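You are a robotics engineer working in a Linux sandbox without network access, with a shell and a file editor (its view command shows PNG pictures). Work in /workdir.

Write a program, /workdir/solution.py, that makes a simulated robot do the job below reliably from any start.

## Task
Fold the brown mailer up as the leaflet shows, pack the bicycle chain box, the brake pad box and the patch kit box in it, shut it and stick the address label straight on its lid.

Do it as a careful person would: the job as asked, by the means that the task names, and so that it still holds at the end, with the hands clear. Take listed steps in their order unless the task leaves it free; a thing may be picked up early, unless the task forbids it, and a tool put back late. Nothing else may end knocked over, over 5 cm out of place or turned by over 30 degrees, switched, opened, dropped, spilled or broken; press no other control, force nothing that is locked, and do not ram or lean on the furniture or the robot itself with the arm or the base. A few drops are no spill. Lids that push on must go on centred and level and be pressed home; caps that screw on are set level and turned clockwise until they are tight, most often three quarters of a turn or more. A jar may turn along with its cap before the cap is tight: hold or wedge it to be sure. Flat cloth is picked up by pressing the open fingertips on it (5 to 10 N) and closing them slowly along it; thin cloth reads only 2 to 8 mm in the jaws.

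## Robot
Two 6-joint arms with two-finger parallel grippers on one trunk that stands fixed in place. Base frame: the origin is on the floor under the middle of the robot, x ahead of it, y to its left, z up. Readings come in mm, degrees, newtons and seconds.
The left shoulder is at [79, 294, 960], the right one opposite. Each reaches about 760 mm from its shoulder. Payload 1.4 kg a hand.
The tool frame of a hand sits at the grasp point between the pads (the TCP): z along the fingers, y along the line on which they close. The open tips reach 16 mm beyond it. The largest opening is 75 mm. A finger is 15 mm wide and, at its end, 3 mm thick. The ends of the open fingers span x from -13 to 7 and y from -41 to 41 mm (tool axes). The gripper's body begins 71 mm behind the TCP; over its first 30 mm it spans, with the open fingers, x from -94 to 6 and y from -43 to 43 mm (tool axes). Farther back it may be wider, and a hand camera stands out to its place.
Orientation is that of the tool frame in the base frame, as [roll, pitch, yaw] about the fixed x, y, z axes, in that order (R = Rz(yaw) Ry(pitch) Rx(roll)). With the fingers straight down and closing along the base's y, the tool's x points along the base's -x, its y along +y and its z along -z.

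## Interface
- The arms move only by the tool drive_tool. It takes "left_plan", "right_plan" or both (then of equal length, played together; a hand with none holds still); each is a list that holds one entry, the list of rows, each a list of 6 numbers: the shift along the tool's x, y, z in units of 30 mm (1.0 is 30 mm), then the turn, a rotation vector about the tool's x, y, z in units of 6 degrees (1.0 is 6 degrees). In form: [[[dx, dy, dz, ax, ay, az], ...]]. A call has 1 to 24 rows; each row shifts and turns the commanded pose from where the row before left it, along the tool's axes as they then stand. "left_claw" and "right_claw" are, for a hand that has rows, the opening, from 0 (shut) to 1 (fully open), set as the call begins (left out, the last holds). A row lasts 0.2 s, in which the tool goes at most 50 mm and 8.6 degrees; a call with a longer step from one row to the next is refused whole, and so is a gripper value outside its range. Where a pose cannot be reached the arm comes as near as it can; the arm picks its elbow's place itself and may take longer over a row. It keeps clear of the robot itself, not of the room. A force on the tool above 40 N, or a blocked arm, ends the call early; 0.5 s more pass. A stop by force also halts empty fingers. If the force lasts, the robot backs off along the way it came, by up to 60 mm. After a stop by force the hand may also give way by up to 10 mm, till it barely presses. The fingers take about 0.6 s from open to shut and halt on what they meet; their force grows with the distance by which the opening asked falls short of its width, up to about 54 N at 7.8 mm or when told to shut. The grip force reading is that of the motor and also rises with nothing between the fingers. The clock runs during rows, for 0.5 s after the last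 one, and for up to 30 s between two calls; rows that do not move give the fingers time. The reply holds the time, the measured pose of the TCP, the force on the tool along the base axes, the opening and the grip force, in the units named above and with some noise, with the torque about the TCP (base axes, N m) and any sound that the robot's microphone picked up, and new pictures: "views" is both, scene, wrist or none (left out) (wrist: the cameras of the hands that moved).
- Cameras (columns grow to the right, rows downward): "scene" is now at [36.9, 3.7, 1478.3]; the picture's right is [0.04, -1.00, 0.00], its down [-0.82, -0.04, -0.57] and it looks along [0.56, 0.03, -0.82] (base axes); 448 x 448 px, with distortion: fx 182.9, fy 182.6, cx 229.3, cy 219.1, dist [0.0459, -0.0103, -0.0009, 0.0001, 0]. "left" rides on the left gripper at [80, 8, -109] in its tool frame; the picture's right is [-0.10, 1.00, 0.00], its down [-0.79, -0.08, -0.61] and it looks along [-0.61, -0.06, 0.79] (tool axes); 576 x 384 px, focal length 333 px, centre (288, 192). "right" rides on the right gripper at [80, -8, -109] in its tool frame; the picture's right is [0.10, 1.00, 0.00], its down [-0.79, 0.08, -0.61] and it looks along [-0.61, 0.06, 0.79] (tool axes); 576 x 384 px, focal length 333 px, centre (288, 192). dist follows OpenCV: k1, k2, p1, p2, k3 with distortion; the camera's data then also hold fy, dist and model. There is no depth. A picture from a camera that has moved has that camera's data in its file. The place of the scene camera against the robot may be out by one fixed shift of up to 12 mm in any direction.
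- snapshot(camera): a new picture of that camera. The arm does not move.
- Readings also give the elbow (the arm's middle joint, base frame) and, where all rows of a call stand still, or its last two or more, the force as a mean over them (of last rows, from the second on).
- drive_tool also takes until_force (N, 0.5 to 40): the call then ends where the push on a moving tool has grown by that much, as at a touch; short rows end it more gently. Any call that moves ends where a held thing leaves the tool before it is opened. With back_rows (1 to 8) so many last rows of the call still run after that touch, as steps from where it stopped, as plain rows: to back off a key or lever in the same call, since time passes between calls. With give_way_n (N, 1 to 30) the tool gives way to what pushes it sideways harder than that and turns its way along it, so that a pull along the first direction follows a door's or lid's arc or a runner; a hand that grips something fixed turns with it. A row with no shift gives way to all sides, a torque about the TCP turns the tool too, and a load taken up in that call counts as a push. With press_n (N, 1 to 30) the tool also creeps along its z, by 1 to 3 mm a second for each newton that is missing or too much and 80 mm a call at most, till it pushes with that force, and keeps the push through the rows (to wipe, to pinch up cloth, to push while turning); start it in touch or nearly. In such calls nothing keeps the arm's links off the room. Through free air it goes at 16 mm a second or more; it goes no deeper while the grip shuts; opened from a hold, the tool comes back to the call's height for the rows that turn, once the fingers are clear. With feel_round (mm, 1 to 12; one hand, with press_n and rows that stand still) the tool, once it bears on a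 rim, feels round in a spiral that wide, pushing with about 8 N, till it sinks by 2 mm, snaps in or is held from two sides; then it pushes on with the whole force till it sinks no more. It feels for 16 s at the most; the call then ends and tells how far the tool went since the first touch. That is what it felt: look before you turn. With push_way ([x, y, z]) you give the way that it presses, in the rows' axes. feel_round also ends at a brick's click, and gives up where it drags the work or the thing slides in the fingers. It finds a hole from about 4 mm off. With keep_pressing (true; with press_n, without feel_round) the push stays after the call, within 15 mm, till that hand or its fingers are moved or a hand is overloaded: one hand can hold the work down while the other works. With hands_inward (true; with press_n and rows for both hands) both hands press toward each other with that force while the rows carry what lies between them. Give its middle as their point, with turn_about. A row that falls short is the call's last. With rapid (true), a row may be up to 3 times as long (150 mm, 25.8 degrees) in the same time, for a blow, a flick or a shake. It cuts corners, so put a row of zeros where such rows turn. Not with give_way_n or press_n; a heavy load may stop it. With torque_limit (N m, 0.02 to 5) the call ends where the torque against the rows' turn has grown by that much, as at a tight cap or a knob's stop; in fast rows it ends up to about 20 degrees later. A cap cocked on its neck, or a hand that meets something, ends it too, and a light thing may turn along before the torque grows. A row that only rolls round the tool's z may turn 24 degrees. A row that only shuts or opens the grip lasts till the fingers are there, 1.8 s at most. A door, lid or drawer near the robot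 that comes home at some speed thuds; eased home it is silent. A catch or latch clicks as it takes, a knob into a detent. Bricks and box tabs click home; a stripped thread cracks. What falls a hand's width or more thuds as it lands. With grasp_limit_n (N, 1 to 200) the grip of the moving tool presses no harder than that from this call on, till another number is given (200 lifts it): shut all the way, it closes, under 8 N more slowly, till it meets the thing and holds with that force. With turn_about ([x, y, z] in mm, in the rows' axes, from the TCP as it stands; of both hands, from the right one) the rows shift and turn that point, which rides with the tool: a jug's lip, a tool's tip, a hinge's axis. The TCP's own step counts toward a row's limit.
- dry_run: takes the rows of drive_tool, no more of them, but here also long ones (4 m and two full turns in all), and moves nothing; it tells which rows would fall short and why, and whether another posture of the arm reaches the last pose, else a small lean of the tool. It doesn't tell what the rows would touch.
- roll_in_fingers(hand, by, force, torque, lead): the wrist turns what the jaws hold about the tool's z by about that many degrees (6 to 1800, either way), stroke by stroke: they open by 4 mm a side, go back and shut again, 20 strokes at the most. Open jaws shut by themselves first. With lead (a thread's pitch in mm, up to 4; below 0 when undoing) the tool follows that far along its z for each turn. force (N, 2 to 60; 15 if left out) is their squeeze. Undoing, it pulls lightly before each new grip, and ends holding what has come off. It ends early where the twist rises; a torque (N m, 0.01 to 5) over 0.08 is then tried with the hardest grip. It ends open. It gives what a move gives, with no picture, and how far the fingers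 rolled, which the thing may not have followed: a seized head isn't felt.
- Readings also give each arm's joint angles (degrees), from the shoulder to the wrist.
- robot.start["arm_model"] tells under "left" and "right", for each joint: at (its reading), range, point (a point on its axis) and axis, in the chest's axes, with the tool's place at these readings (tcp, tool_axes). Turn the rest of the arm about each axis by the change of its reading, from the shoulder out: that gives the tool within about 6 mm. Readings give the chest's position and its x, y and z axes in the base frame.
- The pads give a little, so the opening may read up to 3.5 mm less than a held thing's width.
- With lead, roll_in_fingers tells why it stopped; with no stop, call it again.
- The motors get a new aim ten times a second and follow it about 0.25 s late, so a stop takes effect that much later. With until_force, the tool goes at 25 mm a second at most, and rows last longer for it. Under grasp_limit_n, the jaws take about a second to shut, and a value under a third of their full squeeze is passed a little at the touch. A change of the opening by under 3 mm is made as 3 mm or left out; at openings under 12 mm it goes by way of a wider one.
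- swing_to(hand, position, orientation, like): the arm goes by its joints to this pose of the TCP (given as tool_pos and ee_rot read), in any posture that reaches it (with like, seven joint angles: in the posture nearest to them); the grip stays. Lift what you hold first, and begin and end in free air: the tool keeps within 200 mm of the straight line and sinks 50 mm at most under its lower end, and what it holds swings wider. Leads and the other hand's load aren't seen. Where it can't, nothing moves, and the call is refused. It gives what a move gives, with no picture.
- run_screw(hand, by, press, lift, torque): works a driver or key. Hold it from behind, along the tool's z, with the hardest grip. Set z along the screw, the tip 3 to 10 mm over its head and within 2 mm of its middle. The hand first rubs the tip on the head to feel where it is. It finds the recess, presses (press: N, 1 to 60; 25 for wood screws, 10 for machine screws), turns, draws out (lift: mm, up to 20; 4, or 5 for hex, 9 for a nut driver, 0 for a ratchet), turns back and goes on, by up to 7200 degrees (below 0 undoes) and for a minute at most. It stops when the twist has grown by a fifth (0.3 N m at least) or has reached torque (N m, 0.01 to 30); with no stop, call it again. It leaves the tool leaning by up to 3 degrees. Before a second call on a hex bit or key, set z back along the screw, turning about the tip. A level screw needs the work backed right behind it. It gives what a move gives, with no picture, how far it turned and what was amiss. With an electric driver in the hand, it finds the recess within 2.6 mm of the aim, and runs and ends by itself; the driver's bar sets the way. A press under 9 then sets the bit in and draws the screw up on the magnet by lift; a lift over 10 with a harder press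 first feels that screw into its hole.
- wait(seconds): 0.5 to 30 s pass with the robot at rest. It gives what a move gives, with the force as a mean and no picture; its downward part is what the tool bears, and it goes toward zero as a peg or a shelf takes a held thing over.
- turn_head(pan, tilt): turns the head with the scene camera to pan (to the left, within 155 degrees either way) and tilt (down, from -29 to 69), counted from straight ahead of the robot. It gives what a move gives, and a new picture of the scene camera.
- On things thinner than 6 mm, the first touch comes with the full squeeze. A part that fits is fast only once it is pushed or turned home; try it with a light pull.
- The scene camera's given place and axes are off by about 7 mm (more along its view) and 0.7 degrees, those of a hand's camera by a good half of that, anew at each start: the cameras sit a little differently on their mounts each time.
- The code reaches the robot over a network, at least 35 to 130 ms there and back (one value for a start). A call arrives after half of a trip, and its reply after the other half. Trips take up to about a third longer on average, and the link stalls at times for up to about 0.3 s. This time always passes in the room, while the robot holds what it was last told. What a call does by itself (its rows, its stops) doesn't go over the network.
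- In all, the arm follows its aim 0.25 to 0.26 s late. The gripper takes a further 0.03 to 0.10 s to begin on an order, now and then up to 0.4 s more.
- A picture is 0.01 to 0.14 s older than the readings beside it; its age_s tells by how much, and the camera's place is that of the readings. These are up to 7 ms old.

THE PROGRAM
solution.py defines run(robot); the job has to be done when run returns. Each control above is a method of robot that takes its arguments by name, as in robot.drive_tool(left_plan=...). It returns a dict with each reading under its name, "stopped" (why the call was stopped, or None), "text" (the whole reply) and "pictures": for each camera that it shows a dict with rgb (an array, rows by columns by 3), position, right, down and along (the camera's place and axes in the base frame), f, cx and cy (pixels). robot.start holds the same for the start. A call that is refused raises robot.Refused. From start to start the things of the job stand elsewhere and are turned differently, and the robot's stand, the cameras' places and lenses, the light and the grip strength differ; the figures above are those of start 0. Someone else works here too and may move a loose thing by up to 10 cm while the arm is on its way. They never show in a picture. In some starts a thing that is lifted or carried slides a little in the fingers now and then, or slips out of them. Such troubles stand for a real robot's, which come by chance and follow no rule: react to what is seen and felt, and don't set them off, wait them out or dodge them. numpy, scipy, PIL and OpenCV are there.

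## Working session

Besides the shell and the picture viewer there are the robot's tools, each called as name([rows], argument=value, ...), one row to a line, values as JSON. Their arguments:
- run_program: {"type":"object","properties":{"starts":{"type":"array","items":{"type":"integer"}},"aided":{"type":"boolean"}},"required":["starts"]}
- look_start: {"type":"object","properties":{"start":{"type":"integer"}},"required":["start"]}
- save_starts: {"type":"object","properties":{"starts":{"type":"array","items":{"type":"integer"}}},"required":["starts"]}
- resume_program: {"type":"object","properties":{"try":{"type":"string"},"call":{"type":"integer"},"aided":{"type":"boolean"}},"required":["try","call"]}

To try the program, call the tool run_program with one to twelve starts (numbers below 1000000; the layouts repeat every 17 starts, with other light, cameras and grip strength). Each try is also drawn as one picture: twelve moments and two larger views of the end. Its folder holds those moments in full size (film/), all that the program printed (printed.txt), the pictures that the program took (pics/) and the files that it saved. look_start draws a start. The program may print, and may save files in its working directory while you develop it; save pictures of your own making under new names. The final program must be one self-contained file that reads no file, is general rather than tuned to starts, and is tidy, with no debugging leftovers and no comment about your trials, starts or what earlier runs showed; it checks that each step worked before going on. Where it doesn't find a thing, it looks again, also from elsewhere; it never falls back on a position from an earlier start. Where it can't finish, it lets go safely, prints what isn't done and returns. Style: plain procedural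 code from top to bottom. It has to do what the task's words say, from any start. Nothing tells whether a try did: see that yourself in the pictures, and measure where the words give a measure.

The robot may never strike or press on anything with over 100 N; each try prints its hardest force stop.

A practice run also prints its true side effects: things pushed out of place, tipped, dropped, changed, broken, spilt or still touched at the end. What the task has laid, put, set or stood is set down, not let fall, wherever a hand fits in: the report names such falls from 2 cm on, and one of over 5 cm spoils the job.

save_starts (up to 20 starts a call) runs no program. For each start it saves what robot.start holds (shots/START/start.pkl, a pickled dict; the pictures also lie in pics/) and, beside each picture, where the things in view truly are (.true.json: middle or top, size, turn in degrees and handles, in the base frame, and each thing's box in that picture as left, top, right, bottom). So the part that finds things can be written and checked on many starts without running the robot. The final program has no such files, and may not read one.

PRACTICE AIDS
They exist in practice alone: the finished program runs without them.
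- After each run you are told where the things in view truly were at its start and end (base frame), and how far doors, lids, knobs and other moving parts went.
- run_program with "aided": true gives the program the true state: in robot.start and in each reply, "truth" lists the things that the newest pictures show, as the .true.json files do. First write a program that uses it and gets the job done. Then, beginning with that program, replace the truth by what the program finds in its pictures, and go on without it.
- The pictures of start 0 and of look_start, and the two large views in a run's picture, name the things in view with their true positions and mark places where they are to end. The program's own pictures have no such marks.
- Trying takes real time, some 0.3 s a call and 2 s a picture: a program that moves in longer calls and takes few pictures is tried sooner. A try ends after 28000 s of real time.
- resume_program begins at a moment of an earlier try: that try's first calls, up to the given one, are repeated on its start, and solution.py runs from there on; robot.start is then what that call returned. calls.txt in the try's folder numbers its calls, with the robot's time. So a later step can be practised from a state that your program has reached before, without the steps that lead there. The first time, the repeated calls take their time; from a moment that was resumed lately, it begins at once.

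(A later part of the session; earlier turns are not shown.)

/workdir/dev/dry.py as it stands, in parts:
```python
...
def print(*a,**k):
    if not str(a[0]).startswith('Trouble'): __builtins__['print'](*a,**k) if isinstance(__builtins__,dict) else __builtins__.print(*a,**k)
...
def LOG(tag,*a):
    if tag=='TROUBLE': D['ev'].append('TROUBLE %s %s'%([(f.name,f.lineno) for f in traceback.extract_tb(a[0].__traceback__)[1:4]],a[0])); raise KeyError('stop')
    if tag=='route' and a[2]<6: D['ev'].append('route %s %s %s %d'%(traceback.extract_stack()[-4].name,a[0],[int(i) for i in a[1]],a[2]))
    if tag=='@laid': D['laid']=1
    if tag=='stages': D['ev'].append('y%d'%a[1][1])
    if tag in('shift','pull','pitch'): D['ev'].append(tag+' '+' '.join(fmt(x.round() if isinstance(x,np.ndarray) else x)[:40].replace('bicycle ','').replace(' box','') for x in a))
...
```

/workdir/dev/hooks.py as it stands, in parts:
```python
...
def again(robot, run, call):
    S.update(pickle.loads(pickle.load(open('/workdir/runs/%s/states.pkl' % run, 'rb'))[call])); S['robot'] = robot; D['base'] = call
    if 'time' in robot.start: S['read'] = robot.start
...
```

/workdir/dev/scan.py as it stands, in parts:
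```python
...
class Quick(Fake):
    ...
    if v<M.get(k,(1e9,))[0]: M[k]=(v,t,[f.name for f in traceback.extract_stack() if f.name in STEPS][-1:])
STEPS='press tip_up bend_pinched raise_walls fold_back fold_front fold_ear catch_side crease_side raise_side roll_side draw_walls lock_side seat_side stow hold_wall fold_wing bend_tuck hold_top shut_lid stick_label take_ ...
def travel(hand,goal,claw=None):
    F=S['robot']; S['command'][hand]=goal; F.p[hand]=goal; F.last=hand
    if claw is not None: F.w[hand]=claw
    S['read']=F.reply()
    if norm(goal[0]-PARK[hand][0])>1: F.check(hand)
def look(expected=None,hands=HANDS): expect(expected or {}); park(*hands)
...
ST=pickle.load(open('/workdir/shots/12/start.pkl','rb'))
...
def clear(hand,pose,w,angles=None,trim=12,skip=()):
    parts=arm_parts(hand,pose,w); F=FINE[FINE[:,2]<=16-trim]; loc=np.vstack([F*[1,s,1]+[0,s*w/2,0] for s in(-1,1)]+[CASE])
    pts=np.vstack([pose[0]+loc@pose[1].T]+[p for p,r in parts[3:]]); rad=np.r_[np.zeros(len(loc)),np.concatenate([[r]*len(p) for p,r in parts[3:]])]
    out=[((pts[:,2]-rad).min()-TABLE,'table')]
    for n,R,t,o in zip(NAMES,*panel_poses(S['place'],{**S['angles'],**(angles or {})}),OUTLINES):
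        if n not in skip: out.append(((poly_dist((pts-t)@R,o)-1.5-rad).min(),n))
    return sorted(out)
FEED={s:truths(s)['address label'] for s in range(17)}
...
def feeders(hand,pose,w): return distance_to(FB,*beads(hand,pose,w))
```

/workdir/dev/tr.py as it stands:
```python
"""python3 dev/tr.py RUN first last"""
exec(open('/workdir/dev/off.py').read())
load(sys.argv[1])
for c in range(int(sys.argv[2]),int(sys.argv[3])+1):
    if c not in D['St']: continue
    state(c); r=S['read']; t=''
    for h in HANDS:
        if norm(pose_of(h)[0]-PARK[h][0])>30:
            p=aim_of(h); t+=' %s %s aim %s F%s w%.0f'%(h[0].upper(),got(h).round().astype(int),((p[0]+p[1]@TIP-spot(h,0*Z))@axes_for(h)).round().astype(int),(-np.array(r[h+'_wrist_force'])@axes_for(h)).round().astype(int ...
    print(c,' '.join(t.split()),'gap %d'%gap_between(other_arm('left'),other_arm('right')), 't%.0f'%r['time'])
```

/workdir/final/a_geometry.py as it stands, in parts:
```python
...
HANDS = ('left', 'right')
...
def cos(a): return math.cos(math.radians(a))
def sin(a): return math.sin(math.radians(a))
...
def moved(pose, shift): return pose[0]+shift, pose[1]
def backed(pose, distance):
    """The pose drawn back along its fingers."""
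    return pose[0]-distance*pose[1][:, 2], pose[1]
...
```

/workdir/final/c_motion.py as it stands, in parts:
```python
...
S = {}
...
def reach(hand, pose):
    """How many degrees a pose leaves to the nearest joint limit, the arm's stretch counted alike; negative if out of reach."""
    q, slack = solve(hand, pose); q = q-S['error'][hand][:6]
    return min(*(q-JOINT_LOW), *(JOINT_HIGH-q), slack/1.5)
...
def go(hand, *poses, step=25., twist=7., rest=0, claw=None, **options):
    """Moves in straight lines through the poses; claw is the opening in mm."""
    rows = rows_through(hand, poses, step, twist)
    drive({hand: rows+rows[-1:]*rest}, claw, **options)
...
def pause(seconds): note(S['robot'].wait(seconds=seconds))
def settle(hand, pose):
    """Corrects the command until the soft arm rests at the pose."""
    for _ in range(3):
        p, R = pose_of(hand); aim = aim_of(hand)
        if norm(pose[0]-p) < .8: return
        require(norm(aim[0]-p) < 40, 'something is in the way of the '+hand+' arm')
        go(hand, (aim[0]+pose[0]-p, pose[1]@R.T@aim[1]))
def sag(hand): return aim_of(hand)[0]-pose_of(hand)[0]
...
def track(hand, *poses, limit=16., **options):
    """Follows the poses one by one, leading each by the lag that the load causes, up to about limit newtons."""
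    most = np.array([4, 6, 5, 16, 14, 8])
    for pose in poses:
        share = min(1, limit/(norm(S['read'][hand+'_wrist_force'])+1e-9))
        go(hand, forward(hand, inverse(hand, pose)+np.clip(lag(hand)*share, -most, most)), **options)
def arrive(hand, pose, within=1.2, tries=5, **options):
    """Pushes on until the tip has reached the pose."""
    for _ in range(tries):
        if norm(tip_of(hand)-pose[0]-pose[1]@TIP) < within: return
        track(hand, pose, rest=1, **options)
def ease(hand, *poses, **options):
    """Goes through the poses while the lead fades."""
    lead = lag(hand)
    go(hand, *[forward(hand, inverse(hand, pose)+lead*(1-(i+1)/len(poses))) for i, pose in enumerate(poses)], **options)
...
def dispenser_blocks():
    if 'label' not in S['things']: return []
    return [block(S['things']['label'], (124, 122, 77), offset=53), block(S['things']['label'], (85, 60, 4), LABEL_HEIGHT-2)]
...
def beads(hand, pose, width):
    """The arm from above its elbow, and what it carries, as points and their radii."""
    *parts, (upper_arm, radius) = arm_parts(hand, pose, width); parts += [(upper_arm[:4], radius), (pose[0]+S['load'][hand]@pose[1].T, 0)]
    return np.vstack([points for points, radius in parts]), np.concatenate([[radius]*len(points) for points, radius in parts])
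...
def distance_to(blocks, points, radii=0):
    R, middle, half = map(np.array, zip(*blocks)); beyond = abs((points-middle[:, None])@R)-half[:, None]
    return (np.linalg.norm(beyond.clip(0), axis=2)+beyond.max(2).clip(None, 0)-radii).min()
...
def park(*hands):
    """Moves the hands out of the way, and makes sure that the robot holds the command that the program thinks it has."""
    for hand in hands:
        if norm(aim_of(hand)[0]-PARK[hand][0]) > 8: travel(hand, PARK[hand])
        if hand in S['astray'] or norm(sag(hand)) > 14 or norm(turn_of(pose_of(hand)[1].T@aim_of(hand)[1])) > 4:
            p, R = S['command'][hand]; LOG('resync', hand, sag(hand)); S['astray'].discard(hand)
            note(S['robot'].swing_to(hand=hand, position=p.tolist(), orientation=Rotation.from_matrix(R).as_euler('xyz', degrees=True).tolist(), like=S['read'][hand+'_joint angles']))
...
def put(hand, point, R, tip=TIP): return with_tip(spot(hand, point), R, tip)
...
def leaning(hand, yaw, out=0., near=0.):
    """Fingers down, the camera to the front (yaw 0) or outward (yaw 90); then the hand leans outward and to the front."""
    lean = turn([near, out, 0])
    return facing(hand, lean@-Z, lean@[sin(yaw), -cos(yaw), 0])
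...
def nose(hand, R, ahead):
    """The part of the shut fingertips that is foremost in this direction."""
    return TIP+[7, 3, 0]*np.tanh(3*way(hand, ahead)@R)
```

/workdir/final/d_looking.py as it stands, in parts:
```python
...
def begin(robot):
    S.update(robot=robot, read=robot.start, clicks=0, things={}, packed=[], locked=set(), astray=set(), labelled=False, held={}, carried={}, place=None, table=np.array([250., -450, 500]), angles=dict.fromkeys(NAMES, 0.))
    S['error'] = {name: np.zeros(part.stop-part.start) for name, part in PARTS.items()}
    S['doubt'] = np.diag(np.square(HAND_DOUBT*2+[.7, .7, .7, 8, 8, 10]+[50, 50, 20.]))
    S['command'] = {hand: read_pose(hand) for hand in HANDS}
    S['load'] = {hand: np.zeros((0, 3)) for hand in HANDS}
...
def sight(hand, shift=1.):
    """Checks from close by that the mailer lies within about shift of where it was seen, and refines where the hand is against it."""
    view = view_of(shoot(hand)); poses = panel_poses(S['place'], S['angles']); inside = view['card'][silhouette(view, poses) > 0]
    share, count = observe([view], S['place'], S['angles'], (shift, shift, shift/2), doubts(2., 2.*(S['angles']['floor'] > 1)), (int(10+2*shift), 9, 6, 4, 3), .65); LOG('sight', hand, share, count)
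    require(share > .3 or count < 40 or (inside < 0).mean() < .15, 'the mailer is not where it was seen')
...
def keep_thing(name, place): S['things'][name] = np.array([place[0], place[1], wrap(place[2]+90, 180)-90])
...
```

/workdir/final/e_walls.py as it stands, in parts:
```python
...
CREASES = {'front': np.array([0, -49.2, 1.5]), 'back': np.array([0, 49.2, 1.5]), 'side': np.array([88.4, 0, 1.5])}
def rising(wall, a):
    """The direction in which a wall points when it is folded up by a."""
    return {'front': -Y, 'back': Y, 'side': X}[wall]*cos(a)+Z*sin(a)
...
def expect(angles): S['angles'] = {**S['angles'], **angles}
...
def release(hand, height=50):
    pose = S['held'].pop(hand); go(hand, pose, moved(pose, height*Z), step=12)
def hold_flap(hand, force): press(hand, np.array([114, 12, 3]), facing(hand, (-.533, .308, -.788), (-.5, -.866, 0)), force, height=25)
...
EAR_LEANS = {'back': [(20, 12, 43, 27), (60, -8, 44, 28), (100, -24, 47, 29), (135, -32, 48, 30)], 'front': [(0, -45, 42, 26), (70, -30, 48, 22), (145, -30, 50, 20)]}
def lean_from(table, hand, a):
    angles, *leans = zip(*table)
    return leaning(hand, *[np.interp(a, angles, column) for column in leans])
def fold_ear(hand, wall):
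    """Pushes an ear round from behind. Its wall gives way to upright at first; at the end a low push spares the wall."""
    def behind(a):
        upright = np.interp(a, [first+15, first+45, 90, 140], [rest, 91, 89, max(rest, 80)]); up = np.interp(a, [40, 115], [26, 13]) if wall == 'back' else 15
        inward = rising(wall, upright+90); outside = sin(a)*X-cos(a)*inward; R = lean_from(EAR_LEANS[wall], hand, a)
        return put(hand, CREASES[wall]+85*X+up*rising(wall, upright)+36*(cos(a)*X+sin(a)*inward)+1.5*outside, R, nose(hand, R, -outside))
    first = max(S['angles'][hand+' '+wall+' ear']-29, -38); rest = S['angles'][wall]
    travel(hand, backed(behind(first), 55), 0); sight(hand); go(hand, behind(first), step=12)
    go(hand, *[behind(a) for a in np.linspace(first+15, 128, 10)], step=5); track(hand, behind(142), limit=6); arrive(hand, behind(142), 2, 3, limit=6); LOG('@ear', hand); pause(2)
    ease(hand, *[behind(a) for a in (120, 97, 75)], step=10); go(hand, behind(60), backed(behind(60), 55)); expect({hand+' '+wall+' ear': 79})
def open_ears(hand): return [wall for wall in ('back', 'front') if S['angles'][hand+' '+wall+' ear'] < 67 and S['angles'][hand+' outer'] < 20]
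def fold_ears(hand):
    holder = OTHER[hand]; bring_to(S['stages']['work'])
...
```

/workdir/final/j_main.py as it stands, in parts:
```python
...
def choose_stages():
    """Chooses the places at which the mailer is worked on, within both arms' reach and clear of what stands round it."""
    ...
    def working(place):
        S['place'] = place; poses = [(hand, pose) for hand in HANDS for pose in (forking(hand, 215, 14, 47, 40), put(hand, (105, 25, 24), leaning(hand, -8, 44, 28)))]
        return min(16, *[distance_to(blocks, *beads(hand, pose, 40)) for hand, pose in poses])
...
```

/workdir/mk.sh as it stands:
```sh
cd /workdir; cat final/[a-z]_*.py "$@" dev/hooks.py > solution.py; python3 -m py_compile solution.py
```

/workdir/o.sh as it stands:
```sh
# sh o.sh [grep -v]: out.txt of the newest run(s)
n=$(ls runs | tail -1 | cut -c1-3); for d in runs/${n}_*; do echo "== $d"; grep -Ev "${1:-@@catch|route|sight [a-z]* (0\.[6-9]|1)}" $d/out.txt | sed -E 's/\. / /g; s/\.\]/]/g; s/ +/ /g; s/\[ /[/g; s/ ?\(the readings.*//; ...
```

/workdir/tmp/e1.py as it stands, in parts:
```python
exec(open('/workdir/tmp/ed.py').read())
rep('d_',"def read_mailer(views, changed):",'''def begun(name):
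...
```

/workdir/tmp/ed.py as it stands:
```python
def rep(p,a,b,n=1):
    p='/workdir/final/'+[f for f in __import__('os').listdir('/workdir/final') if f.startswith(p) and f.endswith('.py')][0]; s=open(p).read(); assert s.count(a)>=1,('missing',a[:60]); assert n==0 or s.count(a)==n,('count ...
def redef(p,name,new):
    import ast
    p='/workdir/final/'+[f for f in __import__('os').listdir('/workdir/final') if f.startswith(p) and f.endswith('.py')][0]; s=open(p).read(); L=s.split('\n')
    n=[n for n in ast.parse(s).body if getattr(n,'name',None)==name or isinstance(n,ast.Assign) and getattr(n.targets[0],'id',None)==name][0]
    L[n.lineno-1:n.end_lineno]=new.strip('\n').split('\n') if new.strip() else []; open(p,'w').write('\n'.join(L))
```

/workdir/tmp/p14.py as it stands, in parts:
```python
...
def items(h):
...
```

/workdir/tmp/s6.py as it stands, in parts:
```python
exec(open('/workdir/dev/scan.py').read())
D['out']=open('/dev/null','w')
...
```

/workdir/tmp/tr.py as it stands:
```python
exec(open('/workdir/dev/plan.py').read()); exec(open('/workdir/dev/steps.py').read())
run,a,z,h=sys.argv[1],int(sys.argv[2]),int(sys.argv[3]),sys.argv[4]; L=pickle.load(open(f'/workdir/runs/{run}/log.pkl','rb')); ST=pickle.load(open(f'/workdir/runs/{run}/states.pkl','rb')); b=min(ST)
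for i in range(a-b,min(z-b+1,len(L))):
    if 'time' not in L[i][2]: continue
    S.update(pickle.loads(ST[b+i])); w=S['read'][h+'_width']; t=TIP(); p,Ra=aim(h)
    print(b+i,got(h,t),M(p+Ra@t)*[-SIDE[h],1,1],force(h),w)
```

```bash
cd /workdir; cat > tmp/e.py <<'EOF'
exec(open('/workdir/tmp/ed.py').read())
redef('e_','fold_ear','''
def fold_ear(hand, wall):
    """Pushes an ear round from behind. Its wall gives way forward at first; at the end the fingertip slides down, which keeps the wall up."""
    def behind(a):
        upright = rest+min(10, 91-rest)*np.interp(a, [first+15, first+45, 90, 140], [0, 1, .7, 0]); up = np.interp(a, [25, 70, 110, 142], [26, 31, 27, 14]) if wall == 'back' else 15
        inward = rising(wall, upright+90); outside = sin(a)*X-cos(a)*inward; R = lean_from(EAR_LEANS[wall], hand, a)
        return put(hand, CREASES[wall]+85*X+up*rising(wall, upright)+36*(cos(a)*X+sin(a)*inward)+1.5*outside, R, nose(hand, R, -outside))
    seen = S['angles'][hand+' '+wall+' ear']; first = -38 if seen < 18 else seen-34; rest = S['angles'][wall]
    travel(hand, backed(behind(first), 55), 0); sight(hand); go(hand, behind(first), step=12)
    go(hand, *[behind(a) for a in np.linspace(first+15, 128, 10)], step=5); track(hand, behind(142), limit=6); arrive(hand, behind(142), 2, 3, limit=6); LOG('@ear', hand); pause(2)
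    ease(hand, *[behind(a) for a in (120, 97, 75)], step=10); go(hand, behind(60), backed(behind(60), 55)); expect({hand+' '+wall+' ear': 79})
''')
EOF
python3 tmp/e.py; cat > dev/x1.py <<'EOF'
def main(robot):
    again(robot,'088_start208',254); hold_flap('left',18); fold_ear('right','back'); park('right'); release('left',25); park('left'); look()
    hold_flap('right',18); fold_ear('left','back'); park('left'); release('right',25); park('right'); look()
EOF
sh mk.sh dev/x1.py; cat dev/scan.py dry_all.sh; python3 dev/tr.py 098_start208 284 299
```

```text
"""margins of one step as a function of the mailer's place (travel is teleport)"""
src=open('/workdir/dev/dry.py').read().replace("__name__=='__main__'","False"); exec(src)
M={}; D['ev']=[]
class Quick(Fake):
    def check(s,h):
        q=inverse(h,s.p[h]); m=np.minimum(q-JOINT_LOW,JOINT_HIGH-q); low('reach',min(m.min(),(q[2]-14)/2),h[0]+('j%d'%(m.argmin()+1) if m.min()<(q[2]-14)/2 else 'far'))
        B={k:beads(k,s.p[k],s.w[k]) for k in HANDS}; low('gap',gap_between(B['left'],B['right']),''); pts,rad=B[h]; nf=2*len(FINGER); n=len(pts)-len(S['load'][h])
        low('table',(pts[nf:n,2]-rad[nf:n]).min()-TABLE,h[0]); low('trunk',distance_to(BODY,pts,rad),h[0]); k=pts[:,2]-rad<TABLE+100; M['pts'].append(np.c_[pts,rad,np.full(len(rad),SIDE[h])][k])
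        if S['place'] is not None and h==s.last: 
            key=(tuple(S['place']),tuple(S['angles'].values()))
            if key!=M.get('key'): M['key']=key; c=carried(panel_poses(S['place'],S['angles']),EDGE_PANEL,EDGE_POINT)[::2]; M['card'].append(c)
def low(k,v,t):
    if v<M.get(k,(1e9,))[0]: M[k]=(v,t,[f.name for f in traceback.extract_stack() if f.name in STEPS][-1:])
STEPS='press tip_up bend_pinched raise_walls fold_back fold_front fold_ear catch_side crease_side raise_side roll_side draw_walls lock_side seat_side stow hold_wall fold_wing bend_tuck hold_top shut_lid stick_label take_label slide release'.split()
def travel(hand,goal,claw=None):
    F=S['robot']; S['command'][hand]=goal; F.p[hand]=goal; F.last=hand
    if claw is not None: F.w[hand]=claw
    S['read']=F.reply()
    if norm(goal[0]-PARK[hand][0])>1: F.check(hand)
def look(expected=None,hands=HANDS): expect(expected or {}); park(*hands)
def bring_to(*a): pass
def pushing(hand,pose,force,tip=TIP,torque=0*Z):
    c=real_pushing(hand,pose,force,tip,torque); low('push',reach(hand,c),hand[0]); return pose
ST=pickle.load(open('/workdir/shots/12/start.pkl','rb'))
def trial(fn,place,angles={},stages={}):
    M.clear(); M.update(pts=[],card=[]); F=Quick(ST); begin(F); S['place']=np.array(place,float); expect(angles); S['table']=np.array([250.,-450,500]); keep_thing('label',(600,-300,-90)); choose_stages(); S['stages'].update({k:np.array(v,float) for k,v in stages.items()}); park(*HANDS)
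    try: fn()
    except RuntimeError as e: M['reach']=(-99,'',[f.name for f in traceback.extract_tb(e.__traceback__) if f.name in STEPS][-1:])
    return dict(M)
def brief(m): return ' '.join('%s %d%s'%(k,m[k][0],'(%s %s)'%(m[k][1],''.join(m[k][2])) if m[k][0]<lim else '') for k,lim in (('reach',4),('push',2),('gap',8),('table',4),('trunk',10)) if k in m and m[k][0]<lim+20)
def cell(m):
    bad=[('%s%d'%(m[k][1] if k=='reach' else k[0].upper(),m[k][0]) if m[k][0]>-99 else 'X'+''.join(m[k][2])[:6]) for k,lim in (('reach',2),('push',0),('gap',8),('table',3),('trunk',5)) if k in m and m[k][0]<lim]
    return bad[0] if bad else 'ok%d'%m['reach'][0]
def table(fn,xs,ys,yaws,angles={},stages=lambda p:{}):
    for yaw in yaws:
        for y in ys: print('yaw %d y %4d '%(yaw,y),' '.join('%-9s'%cell(trial(fn,(x,y,yaw),angles,stages((x,y,yaw)))) for x in xs),flush=True)
def poly_dist(P,poly):
    a=poly[:,:2]; b=np.roll(a,-1,0); e=b-a; d=P[:,None,:2]-a
    t=np.clip((d*e).sum(2)/((e*e).sum(1)+1e-9),0,1); dist=np.linalg.norm(d-t[...,None]*e,axis=2).min(1)
    ins=((((a[:,1]>P[:,None,1])!=(b[:,1]>P[:,None,1]))&(P[:,None,0]<a[:,0]+e[:,0]*d[...,1]/(e[:,1]+1e-12))).sum(1)%2)==1
    return np.hypot(np.where(ins,0,dist),P[:,2])
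def _fine():
    out=[]
    for z in np.r_[np.arange(16,-42,-4.),-42,-52,-62]:
        x0=np.interp(-z,[-16,0,20,33,42],[-6,-19,-47,-70,-95]); t=np.interp(-z,[-16,42,62],[3,22,25])
        for x in np.linspace(x0,7,max(3,int((7-x0)/7))): out+=[(x,0,z),(x,t,z)]
        for y in np.linspace(0,t,4)[1:-1]: out+=[(x0,y,z),(7,y,z)]
    return np.array(out)
FINE=_fine(); CASE=np.array([(x,y,z) for x in np.linspace(-95,8,11) for y in np.linspace(-43,43,9) for z in (-62,-76,-90) if z==-62 or abs(y)==43 or x in(-95,8)])
def clear(hand,pose,w,angles=None,trim=12,skip=()):
    parts=arm_parts(hand,pose,w); F=FINE[FINE[:,2]<=16-trim]; loc=np.vstack([F*[1,s,1]+[0,s*w/2,0] for s in(-1,1)]+[CASE])
    pts=np.vstack([pose[0]+loc@pose[1].T]+[p for p,r in parts[3:]]); rad=np.r_[np.zeros(len(loc)),np.concatenate([[r]*len(p) for p,r in parts[3:]])]
    out=[((pts[:,2]-rad).min()-TABLE,'table')]
    for n,R,t,o in zip(NAMES,*panel_poses(S['place'],{**S['angles'],**(angles or {})}),OUTLINES):
        if n not in skip: out.append(((poly_dist((pts-t)@R,o)-1.5-rad).min(),n))
    return sorted(out)
FEED={s:truths(s)['address label'] for s in range(17)}
FB=[b for s in FEED for b in (block(FEED[s],(124,122,77),offset=53),block(FEED[s],(85,60,4),LABEL_HEIGHT-2))]
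def feeders(hand,pose,w): return distance_to(FB,*beads(hand,pose,w))
cd /workdir; (python3 dev/dry.py 0,1,2,3,4,5,6,7,8 $1 > tmp/d1.txt &  python3 dev/dry.py 9,10,11,12,13,14,15,16 $1 > tmp/d2.txt; wait) ; cat tmp/d1.txt tmp/d2.txt | sed -E 's/\. / /g; s/\.\]/]/g; s/ +/ /g; s/ pad| kit//g; s/\[ /[/g' | grep -v '^ *$' | cut -c1-450
284 R [119 -2 -4] aim [180 -58 -70] F[ -2 1 -20] w0 gap 311 t529
285 L [154 45 62] aim [153 58 69] F[ 0 2 -1] w0 R [119 -1 -3] aim [180 -58 -70] F[ -1 0 -20] w0 gap 275 t532
286 L [153 45 62] aim [152 58 69] F[ 0 2 -1] w0 R [119 -2 -4] aim [181 -58 -70] F[ -1 0 -20] w0 gap 275 t532
287 L [126 74 31] aim [117 81 34] F[-3 1 -2] w0 R [120 -2 -4] aim [181 -58 -70] F[ -1 0 -19] w0 gap 250 t534
288 L [69 11 23] aim [68 23 27] F[ 0 1 -1] w0 R [119 -2 -4] aim [181 -58 -70] F[ -1 -1 -20] w0 gap 180 t539
289 L [66 11 20] aim [64 23 25] F[ 0 -1 0] w0 R [119 -2 -4] aim [181 -58 -70] F[ -1 1 -20] w0 gap 176 t540
290 L [66 11 20] aim [64 23 25] F[ 0 -1 0] w0 R [119 -2 -4] aim [181 -58 -70] F[ -1 1 -20] w0 gap 176 t540
291 L [56 21 18] aim [54 36 24] F[0 0 0] w0 R [119 -2 -4] aim [181 -58 -70] F[ -1 0 -20] w0 gap 167 t541
292 L [56 21 18] aim [54 36 24] F[0 0 0] w0 R [119 -2 -4] aim [181 -58 -70] F[ -1 0 -20] w0 gap 167 t541
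293 L [55 26 19] aim [54 40 26] F[ 0 0 -1] w0 R [119 -2 -4] aim [181 -58 -70] F[ -2 1 -19] w0 gap 167 t542
294 L [55 26 19] aim [54 40 26] F[ 0 0 -1] w0 R [119 -2 -4] aim [181 -58 -70] F[ -2 1 -19] w0 gap 167 t542
295 L [55 26 19] aim [54 40 26] F[0 0 0] w0 R [119 -2 -4] aim [181 -58 -70] F[ -2 0 -19] w0 gap 167 t545
296 L [99 11 30] aim [100 26 38] F[0 0 2] w0 R [119 -2 -4] aim [181 -58 -70] F[ -2 0 -20] w0 gap 211 t547
297 L [99 11 30] aim [100 26 38] F[0 0 2] w0 R [119 -2 -4] aim [181 -58 -70] F[ -2 0 -20] w0 gap 211 t547
298 L [145 -5 66] aim [145 7 74] F[ 1 -1 2] w0 R [119 -2 -4] aim [181 -58 -70] F[ -2 0 -20] w0 gap 263 t548
299 L [145 -5 66] aim [145 7 74] F[ 1 -1 2] w0 R [119 -2 -4] aim [181 -58 -70] F[ -2 0 -20] w0 gap 263 t548
```

resume_program(try="088_start208", call=254, aided=true)

```text
start 208: the program ran to its end; ended at 583 s after 53 calls; force stops 0; side effects: none; picture: runs/099_start208/film.png
truly, at the start (base frame, mm): brown mailer middle [482.0, -6.0, 751.0], turned -100.0 degrees; bicycle chain box middle [457.0, 357.0, 760.0], turned -156.0 degrees; brown mailer inside top [486.0, -6.0, 753.0], turned -100.0 degrees; brake pad box middle [651.0, 264.0, 759.0], turned 140.0 degrees; patch kit box middle [435.0, -379.0, 760.0], turned -4.0 degrees; address label middle [579.0, -228.0, 826.0], turned -112.0 degrees; brown mailer right front ear middle [389.0, -97.0, 751.0], turned to -0.0 degrees (shut 90.0, open 0.0); brown mailer left front ear middle [427.0, 112.0, 751.0], turned to -0.0 degrees (shut 90.0, open 0.0); brown mailer front wall middle [407.0, 8.0, 751.0], turned to 0.0 degrees (shut 90.0, open 0.0); brown mailer right inner wall middle [450.0, -180.0, 751.0], turned to -0.0 degrees (shut 90.0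, open 0.0); brown mailer right wall top middle [456.0, -150.0, 751.0], turned to -0.0 degrees (shut 90.0, open 0.0); brown mailer right outer wall middle [461.0, -120.0, 751.0], turned to -0.0 degrees (shut 90.0, open 0.0); brown mailer left outer wall middle [503.0, 108.0, 751.0], turned to -0.0 degrees (shut 90.0, open 0.0); brown mailer left wall top middle [508.0, 139.0, 751.0], turned to -0.0 degrees (shut 90.0, open 0.0); brown mailer left inner wall middle [514.0, 168.0, 751.0], turned to -0.0 degrees (shut 90.0, open 0.0); brown mailer right back ear middle [537.0, -124.0, 751.0], turned to 0.0 degrees (shut 90.0, open 0.0)
truly, at the end (base frame, mm): brown mailer middle [399.0, 76.0, 752.0], turned -94.0 degrees; bicycle chain box middle [451.0, 415.0, 760.0], turned -180.0 degrees; brown mailer inside top [403.0, 76.0, 753.0], turned -94.0 degrees; brake pad box middle [651.0, 264.0, 759.0], turned 140.0 degrees; patch kit box middle [435.0, -379.0, 760.0], turned -4.0 degrees; address label middle [579.0, -228.0, 826.0], turned -112.0 degrees; brown mailer left front ear middle [351.0, 185.0, 777.0], turned to -12.6 degrees (shut 90.0, open 0.0); brown mailer left inner wall middle [411.0, 252.0, 752.0], turned to 0.0 degrees (shut 90.0, open 0.0); brown mailer left wall top middle [409.0, 223.0, 752.0], turned to 1.2 degrees (shut 90.0, open 0.0); brown mailer left outer wall middle [407.0, 192.0, 752.0], turned to 0.0 degrees (shut 90.0, open 0.0); brown mailer front wall middle [349.0, 79.0, 779.0], turned to 87.7 degrees (shut 90.0, open 0.0); brown mailer left back ear middle [442.0, 161.0, 783.0], turned to 83.1 degrees (shut 90.0, open 0.0); brown mailer left lid wing middle [488.0, 167.0, 849.0], turned to 1.3 degrees (shut 90.0, open 0.0); brown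 mailer right inner wall middle [387.0, -100.0, 752.0], turned to 0.0 degrees (shut 90.0, open 0.0); brown mailer right front ear middle [337.0, -26.0, 777.0], turned to -12.6 degrees (shut 90.0, open 0.0); brown mailer right wall top middle [389.0, -71.0, 752.0], turned to 0.2 degrees (shut 90.0, open 0.0)
truly, parts that move: brown mailer right front ear turns from 90 (shut) to 0 (open) degrees: -0 at the start, -12.6 to -0 on the way, -12.6 at the end; brown mailer left front ear turns from 90 (shut) to 0 (open) degrees: -0 at the start, -12.6 to -0 on the way, -12.6 at the end; brown mailer front wall turns from 90 (shut) to 0 (open) degrees: 0 at the start, 0 to 87.8 on the way, 87.7 at the end; brown mailer right inner wall turns from 90 (shut) to 0 (open) degrees: -0 at the start, -0 to -0 on the way, 0 at the end; brown mailer right wall top turns from 90 (shut) to 0 (open) degrees: -0 at the start, -0 to 0.2 on the way, 0.2 at the end; brown mailer right outer wall turns from 90 (shut) to 0 (open) degrees: -0 at the start, -0 to -0 on the way, -0 at the end; brown mailer left outer wall turns from 90 (shut) to 0 (open) degrees: -0 at the start, -0 to 1.8 on the way, 0 at the end; brown mailer left wall top turns from 90 (shut) to 0 (open) degrees: -0 at the start, -0 to 1.2 on the way, 1.2 at the end
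```

```bash
cd /workdir; sh o.sh; python3 dev/tr.py 099_start208 256 296 | cut -c1-120
```

```text
== runs/099_start208
265 @ear r [55 23 16] [0 1 -1] w0 bw=62 B[1 -3 0] t0
277 look 0.58 at [398 79 -94] err [-0.9 2.7 0.1] bw+19 rbe+85 | fw=88 bw=62 lfe=-13 lbe=-4 rfe=-13 rbe=-7
278 found [395.4 74.2 -94.2] [296 -458 492] 0.71 at [395 74 -94] err [-3.6 -1.8 -0.2] bw+19 rbe+85
284 look 0.95 at [399 77 -94] err [0.1 0.8 0.1] lbe+8 | fw=88 bw=62 lfe=-13 lbe=-4 rfe=-13 rbe=-7
295 @ear l [55 31 24] [-0 1 0] w0 lbe=147 bw=71 B[1 -1 0] t0
307 look 0.90 at [400 78 -94] err [0.6 1.7 0 ] lwt+4 | fw=88 bw=71 lfe=-13 lbe=83 rfe=-13 rbe=-7
END calls 53 sim 582.9 real 181 cpu 10
256 L [115 2 24] aim [113 14 28] F[ 1 2 -2] w0 gap 456 t476
257 L [116 -2 -2] aim [141 -37 -51] F[ -1 2 -20] w0 gap 465 t480
258 L [117 -2 -2] aim [141 -37 -51] F[ 0 -1 -19] w0 R [151 51 56] aim [148 59 63] F[-2 2 -1] w0 gap 270 t484
259 L [117 -2 -2] aim [141 -37 -51] F[ 0 -1 -19] w0 R [151 52 57] aim [148 59 63] F[-2 2 -1] w0 gap 270 t484
260 L [117 -2 -2] aim [141 -37 -51] F[ 1 -1 -19] w0 R [125 85 26] aim [112 81 28] F[-5 3 -3] w0 gap 249 t486
261 L [116 -2 -2] aim [141 -37 -51] F[ -1 0 -20] w0 R [86 11 26] aim [84 19 30] F[-2 -1 -2] w0 gap 194 t491
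262 L [116 -2 -2] aim [141 -37 -51] F[ -1 0 -20] w0 R [69 11 19] aim [64 20 22] F[-1 2 -3] w0 gap 177 t493
263 L [116 -2 -2] aim [141 -37 -51] F[ 1 0 -19] w0 R [54 21 17] aim [51 31 20] F[-1 1 -2] w0 gap 162 t494
264 L [116 -2 -2] aim [141 -37 -51] F[ -1 -1 -20] w0 R [55 23 16] aim [53 33 20] F[ 0 1 -1] w0 gap 163 t494
265 L [116 -2 -2] aim [141 -37 -51] F[ -1 -1 -20] w0 R [55 23 16] aim [53 33 20] F[ 0 1 -1] w0 gap 163 t494
266 L [116 -2 -2] aim [141 -37 -51] F[ 0 0 -20] w0 R [55 23 16] aim [53 33 20] F[-1 1 -1] w0 gap 163 t497
267 L [116 -2 -2] aim [141 -37 -51] F[ -1 0 -20] w0 R [102 13 27] aim [100 21 32] F[1 0 1] w0 gap 211 t499
268 L [116 -2 -2] aim [141 -37 -51] F[ -1 0 -20] w0 R [146 -4 60] aim [145 2 66] F[ 2 -2 1] w0 gap 260 t500
269 L [116 -2 -2] aim [141 -37 -51] F[ 0 0 -19] w0 gap 465 t504
270 L [115 -2 22] aim [114 12 28] F[ 0 -1 2] w0 gap 457 t506
271  gap 433 t509
272 L [ 69 -65 203] aim [ 67 -60 205] F[-1 1 1] w0 gap 290 t511
273 L [ 69 -65 203] aim [ 67 -60 205] F[-1 1 1] w0 gap 290 t511
274  gap 430 t513
275 R [ 81 -52 205] aim [ 76 -51 205] F[-4 3 3] w0 gap 117 t516
276 R [ 81 -52 205] aim [ 76 -51 205] F[-4 3 3] w0 gap 117 t516
277  gap 429 t520
278  gap 429 t520
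279 L [ 46 -80 205] aim [ 45 -75 205] F[-1 0 0] w0 gap 257 t526
280 L [ 46 -80 205] aim [ 45 -75 205] F[-1 0 0] w0 gap 257 t526
281  gap 431 t528
282 R [ 60 -72 205] aim [ 57 -68 205] F[-1 1 1] w0 gap 98 t531
283 R [ 60 -72 205] aim [ 57 -68 205] F[-1 1 1] w0 gap 98 t531
284  gap 432 t535
285 R [116 3 27] aim [114 12 28] F[ 0 0 -1] w0 gap 299 t539
286 R [116 4 27] aim [114 13 28] F[ 0 0 -1] w0 gap 299 t539
287 R [119 -2 -4] aim [180 -58 -70] F[ -2 0 -19] w0 gap 315 t544
288 L [149 50 44] aim [148 64 52] F[1 1 0] w0 R [119 -2 -4] aim [180 -58 -70] F[ 0 1 -20] w0 gap 268 t547
289 L [149 50 44] aim [148 64 52] F[1 1 0] w0 R [119 -2 -4] aim [180 -58 -70] F[ 0 1 -20] w0 gap 268 t547
290 L [122 78 11] aim [112 87 17] F[-1 1 -2] w0 R [120 -2 -4] aim [180 -58 -70] F[ 0 0 -19] w0 gap 246 t549
291 L [81 21 32] aim [76 31 37] F[-1 0 -1] w0 R [119 -2 -4] aim [180 -58 -70] F[ -1 0 -19] w0 gap 194 t554
292 L [68 18 25] aim [64 30 30] F[-2 1 -1] w0 R [120 0 -3] aim [180 -58 -70] F[ -2 1 -20] w0 gap 180 t556
293 L [56 24 19] aim [52 41 29] F[-1 2 0] w0 R [120 -1 -3] aim [180 -58 -70] F[ -1 1 -19] w0 gap 168 t556
294 L [55 31 24] aim [52 48 34] F[0 1 0] w0 R [119 -2 -3] aim [180 -58 -70] F[ -1 0 -19] w0 gap 169 t557
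295 L [55 31 24] aim [52 48 34] F[0 1 0] w0 R [119 -2 -3] aim [180 -58 -70] F[ -1 0 -19] w0 gap 169 t557
296 L [55 31 24] aim [52 48 34] F[-1 1 -1] w0 R [119 -2 -3] aim [180 -58 -70] F[ -1 0 -20] w0 gap 169 t560
```

```bash
cd /workdir; cat > tmp/s9.py <<'EOF'
exec(open('/workdir/dev/scan.py').read())
F=Quick(ST); begin(F); S['place']=np.array([410,76,-91.]); S['table']=np.array([250.,-450,500])
def pose_at(hand,wall,a,upright,up,lean,r=36):
    inward = rising(wall, upright+90); outside = sin(a)*X-cos(a)*inward; R=leaning(hand,*lean)
    return put(hand, CREASES[wall]+85*X+up*rising(wall, upright)+r*(cos(a)*X+sin(a)*inward)+1.5*outside, R, nose(hand, R, -outside))
def ang(hand,bw,ear): return {'back':bw,'front':88,hand+' back ear':ear,'left front ear':-13,'right front ear':-13}
for lean in ((12,43,27),(12,43,10),(12,43,0),(12,50,0),(12,55,10),(12,55,-8),(30,50,0),(0,50,0),(-10,50,0),(12,60,0),(45,45,0),(90,35,0)):
  for first in (-27,-38):
    o=[]
    for hand in HANDS:
      for bw in (74,84):
        p=pose_at(hand,'back',first,bw,26,lean)
        c=min(clear(hand,backed(p,t),0,ang(hand,bw,-6),trim=0)[0] for t in range(0,60,5))
        o.append('%s bw%d %.0f %-14s'%(hand[0],bw,c[0],c[1]))
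      o.append('reach %.0f feed %.0f |'%(min(reach(hand,p),reach(hand,backed(p,55))),min(feeders(hand,p,0),feeders(hand,backed(p,55),0))))
    print(lean,first,*o)
EOF
python3 tmp/s9.py
```

```text
(12, 43, 27) -27 l bw74 -1 left back ear  l bw84 -0 left back ear  reach 43 feed 275 | r bw74 -1 right back ear r bw84 -0 right back ear reach 54 feed 9 |
(12, 43, 27) -38 l bw74 -1 left back ear  l bw84 3 left back ear  reach 43 feed 269 | r bw74 -1 right back ear r bw84 3 right back ear reach 56 feed 7 |
(12, 43, 10) -27 l bw74 2 left back ear  l bw84 6 left back ear  reach 44 feed 273 | r bw74 2 right back ear r bw84 6 right back ear reach 50 feed 1 |
(12, 43, 10) -38 l bw74 6 left wing      l bw84 7 left wing      reach 44 feed 267 | r bw74 6 right wing     r bw84 7 right wing     reach 50 feed -2 |
(12, 43, 0) -27 l bw74 6 left back ear  l bw84 9 left back ear  reach 23 feed 271 | r bw74 6 right back ear r bw84 9 right back ear reach 46 feed -11 |
(12, 43, 0) -38 l bw74 8 left wing      l bw84 10 left wing      reach 22 feed 265 | r bw74 8 right wing     r bw84 10 right wing     reach 42 feed -11 |
(12, 50, 0) -27 l bw74 6 left back ear  l bw84 9 left back ear  reach 19 feed 272 | r bw74 6 right back ear r bw84 9 right back ear reach 39 feed -18 |
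(12, 50, 0) -38 l bw74 11 left back ear  l bw84 14 left back ear  reach 19 feed 267 | r bw74 11 right back ear r bw84 14 right back ear reach 39 feed -20 |
(12, 55, 10) -27 l bw74 3 left back ear  l bw84 6 left back ear  reach 32 feed 274 | r bw74 3 right back ear r bw84 6 right back ear reach 37 feed -14 |
(12, 55, 10) -38 l bw74 7 left back ear  l bw84 10 left back ear  reach 32 feed 269 | r bw74 7 right back ear r bw84 10 right back ear reach 37 feed -15 |
(12, 55, -8) -27 l bw74 9 left back ear  l bw84 11 left back ear  reach -11 feed 272 | r bw74 9 right back ear r bw84 11 right back ear reach 27 feed -30 |
(12, 55, -8) -38 l bw74 14 left back ear  l bw84 17 left back ear  reach -11 feed 266 | r bw74 14 right back ear r bw84 17 right back ear reach 23 feed -30 |
(30, 50, 0) -27 l bw74 4 left back ear  l bw84 7 left back ear  reach 21 feed 270 | r bw74 4 right back ear r bw84 7 right back ear reach 40 feed -5 |
(30, 50, 0) -38 l bw74 9 left back ear  l bw84 12 left back ear  reach 20 feed 265 | r bw74 9 right back ear r bw84 12 right back ear reach 40 feed -8 |
(0, 50, 0) -27 l bw74 8 left back ear  l bw84 10 left back ear  reach 19 feed 273 | r bw74 8 right back ear r bw84 10 right back ear reach 39 feed -32 |
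(0, 50, 0) -38 l bw74 13 left back ear  l bw84 16 left back ear  reach 18 feed 268 | r bw74 13 right back ear r bw84 16 right back ear reach 39 feed -33 |
(-10, 50, 0) -27 l bw74 8 left back ear  l bw84 10 left back ear  reach 18 feed 274 | r bw74 8 right back ear r bw84 10 right back ear reach 39 feed -31 |
(-10, 50, 0) -38 l bw74 13 left back ear  l bw84 15 left back ear  reach 18 feed 269 | r bw74 13 right back ear r bw84 15 right back ear reach 39 feed -32 |
(12, 60, 0) -27 l bw74 7 left back ear  l bw84 9 left back ear  reach 10 feed 274 | r bw74 7 right back ear r bw84 9 right back ear reach 29 feed -31 |
(12, 60, 0) -38 l bw74 11 left back ear  l bw84 14 left back ear  reach 10 feed 268 | r bw74 11 right back ear r bw84 14 right back ear reach 29 feed -31 |
(45, 45, 0) -27 l bw74 3 left wing      l bw84 6 left back ear  reach 25 feed 255 | r bw74 3 right wing     r bw84 6 right back ear reach 45 feed 0 |
(45, 45, 0) -38 l bw74 1 left wing      l bw84 9 left wing      reach 24 feed 251 | r bw74 1 right wing     r bw84 9 right wing     reach 45 feed 0 |
(90, 35, 0) -27 l bw74 -1 left wing      l bw84 -1 left wing      reach 29 feed 232 | r bw74 -1 right wing     r bw84 -1 right wing     reach 47 feed -6 |
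(90, 35, 0) -38 l bw74 -6 left wing      l bw84 -1 left wing      reach 30 feed 226 | r bw74 -6 right wing     r bw84 -1 right wing     reach 46 feed -6 |
```

```bash
cd /workdir; cat > tmp/s9.py <<'EOF'
exec(open('/workdir/dev/scan.py').read())
F=Quick(ST); begin(F); S['place']=np.array([410,76,-91.]); S['table']=np.array([250.,-450,500])
def pose_at(hand,wall,a,upright,up,lean,r=36):
    inward = rising(wall, upright+90); outside = sin(a)*X-cos(a)*inward; R=leaning(hand,*lean)
    return put(hand, CREASES[wall]+85*X+up*rising(wall, upright)+r*(cos(a)*X+sin(a)*inward)+1.5*outside, R, nose(hand, R, -outside))
def ang(hand,bw,ear): return {'back':bw,'front':88,hand+' back ear':ear,'left front ear':-13,'right front ear':-13}
W={}
for s in range(17):
    keep_thing('label',FEED[s]); choose_stages(); W[s]=S['stages']['work'].copy()
print({s:int(w[1]) for s,w in W.items()})
for lean in ((12,43,27),(12,38,27),(12,40,20),(25,40,22),(25,36,25)):
  for first,r,up in ((-27,50,26),(-27,54,26),(-33,54,26),(-24,56,26),(-27,54,31)):
    o=[]; hand='right'; S['place']=np.array([410,76,-91.])
    for bw in (74,84):
        p=pose_at(hand,'back',first,bw,up,lean,r)
        c=min(clear(hand,backed(p,t),0,ang(hand,bw,-6),trim=0)[0] for t in range(0,60,5))
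        o.append('bw%d %.0f %-14s'%(bw,c[0],c[1]))
    fd=[]
    for s in range(17):
        S['place']=W[s]; keep_thing('label',FEED[s]); p=pose_at(hand,'back',first,76,up,lean,r); fd.append(min(distance_to(dispenser_blocks(),*beads(hand,backed(p,t),0)) for t in (0,25,55)))
    print(lean,first,r,up,*o,np.sort(fd)[:3].round())
EOF
python3 tmp/s9.py
```

```text
{0: 76, 1: 76, 2: 76, 3: 76, 4: 76, 5: 76, 6: 76, 7: 86, 8: 76, 9: 76, 10: 76, 11: 76, 12: 76, 13: 76, 14: 76, 15: 76, 16: 76}
(12, 43, 27) -27 50 26 bw74 6 right back ear bw84 8 right back ear [1. 1. 1.]
(12, 43, 27) -27 54 26 bw74 9 right back ear bw84 11 right back ear [1. 1. 1.]
(12, 43, 27) -33 54 26 bw74 10 right back ear bw84 13 right back ear [-0. -0. -0.]
(12, 43, 27) -24 56 26 bw74 11 right back ear bw84 12 right back ear [1. 1. 1.]
(12, 43, 27) -27 54 31 bw74 11 right back ear bw84 13 right back ear [3. 3. 4.]
(12, 38, 27) -27 50 26 bw74 4 right back ear bw84 7 right back ear [6. 8. 8.]
(12, 38, 27) -27 54 26 bw74 8 right back ear bw84 10 right back ear [5. 7. 8.]
(12, 38, 27) -33 54 26 bw74 9 right back ear bw84 12 right back ear [2. 6. 7.]
(12, 38, 27) -24 56 26 bw74 10 right back ear bw84 11 right back ear [5. 6. 6.]
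(12, 38, 27) -27 54 31 bw74 10 right back ear bw84 12 right back ear [4. 7. 7.]
(12, 40, 20) -27 50 26 bw74 7 right back ear bw84 10 right back ear [2. 2. 2.]
(12, 40, 20) -27 54 26 bw74 10 right back ear bw84 12 right back ear [-0.  1.  1.]
(12, 40, 20) -33 54 26 bw74 12 right back ear bw84 15 right back ear [-1.  0.  0.]
(12, 40, 20) -24 56 26 bw74 12 right back ear bw84 13 right back ear [-2.  1.  1.]
(12, 40, 20) -27 54 31 bw74 12 right back ear bw84 14 right back ear [-1. -1.  1.]
(25, 40, 22) -27 50 26 bw74 6 right back ear bw84 8 right back ear [4. 5. 8.]
(25, 40, 22) -27 54 26 bw74 10 right back ear bw84 12 right back ear [2. 2. 5.]
(25, 40, 22) -33 54 26 bw74 9 right wing     bw84 13 right back ear [1. 1. 2.]
(25, 40, 22) -24 56 26 bw74 12 right back ear bw84 13 right back ear [2. 2. 4.]
(25, 40, 22) -27 54 31 bw74 11 right back ear bw84 13 right back ear [7. 7. 8.]
(25, 36, 25) -27 50 26 bw74 4 right back ear bw84 4 right wing     [12. 14. 14.]
(25, 36, 25) -27 54 26 bw74 8 right back ear bw84 8 right wing     [10. 11. 11.]
(25, 36, 25) -33 54 26 bw74 4 right wing     bw84 6 right wing     [8. 9. 9.]
(25, 36, 25) -24 56 26 bw74 10 right back ear bw84 11 right wing     [ 9. 10. 11.]
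(25, 36, 25) -27 54 31 bw74 10 right back ear bw84 8 right wing     [13. 14. 14.]
```

```bash
cd /workdir; cat > tmp/e.py <<'EOF'
exec(open('/workdir/tmp/ed.py').read())
redef('e_','EAR_LEANS',"""EAR_LEANS = {'back': [(-15, 25, 36, 27), (20, 12, 42, 27), (60, -8, 44, 28), (100, -24, 47, 29), (135, -32, 48, 30)], 'front': [(0, -45, 42, 26), (70, -30, 48, 22), (145, -30, 50, 20)]}""")
redef('e_','fold_ear','''
def behind_ear(hand, wall, upright, a, out):
    """The shut fingertips behind an ear that is folded by a, this far out from its crease. At the back they slide down at the end, which keeps the wall up."""
    up = np.interp(a, [70, 110, 142], [30, 26, 14]) if wall == 'back' else 15; inward = rising(wall, upright+90); outside = sin(a)*X-cos(a)*inward; R = lean_from(EAR_LEANS[wall], hand, a)
    return put(hand, CREASES[wall]+85*X+up*rising(wall, upright)+out*(cos(a)*X+sin(a)*inward)+1.5*outside, R, nose(hand, R, -outside))
def fold_ear(hand, wall):
    """Comes round an ear's end and pushes it round from behind. Its wall gives way a little at first."""
    def behind(a):
        gives = min(10, 91-rest)*np.interp(a, [first+15, first+45, 90, 140], [0, 1, .7, 0])
        return behind_ear(hand, wall, rest+gives, a, np.interp(a, [first, first+15], [55 if wall == 'back' else 36, 36]))
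    seen = S['angles'][hand+' '+wall+' ear']; first = seen-34 if seen > 18 else -24 if wall == 'back' else -38; rest = S['angles'][wall]
    travel(hand, backed(behind(first), 50), 0); sight(hand); settle(hand, backed(behind(first), 50)); offset = sag(hand); go(hand, moved(behind(first), offset), step=12); LOG('@@start', hand)
    go(hand, *[moved(behind(a), offset) for a in np.linspace(first+15, 128, 10)], step=5); LOG('@@mid', hand); track(hand, behind(142), limit=6); arrive(hand, behind(142), 2, 3, limit=6); LOG('@ear', hand); pause(2)
    ease(hand, *[behind(a) for a in (120, 97, 75)], step=10); go(hand, behind(60), backed(behind(60), 55)); expect({hand+' '+wall+' ear': 79})
''')
rep('j_',"put(hand, (105, 25, 24), leaning(hand, -8, 44, 28)))]","behind_ear(hand, 'back', 80, -24, 55), behind_ear(hand, 'back', 80, 60, 36))]")
EOF
python3 tmp/e.py; cat > dev/x1.py <<'EOF'
def main(robot):
    again(robot,'088_start208',254); fold_ears('right'); fold_ears('left')
EOF
sh mk.sh dev/x1.py; cat > tmp/s9.py <<'EOF'
exec(open('/workdir/dev/scan.py').read())
F=Quick(ST); begin(F); S['place']=np.array([410,76,-91.]); S['table']=np.array([250.,-450,500])
W={}
for s in range(17):
    keep_thing('label',FEED[s]); choose_stages(); W[s]=S['stages']['work'].copy()
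print({s:int(w[1]) for s,w in W.items()})
S['place']=np.array([410,76,-91.])
for wall,first in (('front',-38),):
  for hand in HANDS:
    for w in (84,90):
      for r in (36,42,50):
        p=behind_ear(hand,wall,w,first,r)
        print(wall,hand,w,r,min(clear(hand,backed(p,t),0,{'back':80,'front':w,hand+' front ear':-13,hand+' back ear':83},trim=0)[0] for t in range(0,60,5)))
EOF
python3 tmp/s9.py
```

```text
{0: 76, 1: 76, 2: 76, 3: 76, 4: 76, 5: 86, 6: 76, 7: 86, 8: 96, 9: 96, 10: 76, 11: 76, 12: 76, 13: 86, 14: 76, 15: 76, 16: 96}
front left 84 36 (np.float64(3.5476372443109154), 'left front ear')
front left 84 42 (np.float64(8.671554129699503), 'left front ear')
front left 84 50 (np.float64(9.755147969764039), 'table')
front left 90 36 (np.float64(4.179525412247791), 'left front ear')
front left 90 42 (np.float64(9.689582154419263), 'left front ear')
front left 90 50 (np.float64(13.467048111570193), 'table')
front right 84 36 (np.float64(3.5476372443109234), 'right front ear')
front right 84 42 (np.float64(8.671554129699507), 'right front ear')
front right 84 50 (np.float64(9.755147969764039), 'table')
front right 90 36 (np.float64(4.179525412247735), 'right front ear')
front right 90 42 (np.float64(9.689582154419167), 'right front ear')
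front right 90 50 (np.float64(13.467048111570193), 'table')
```

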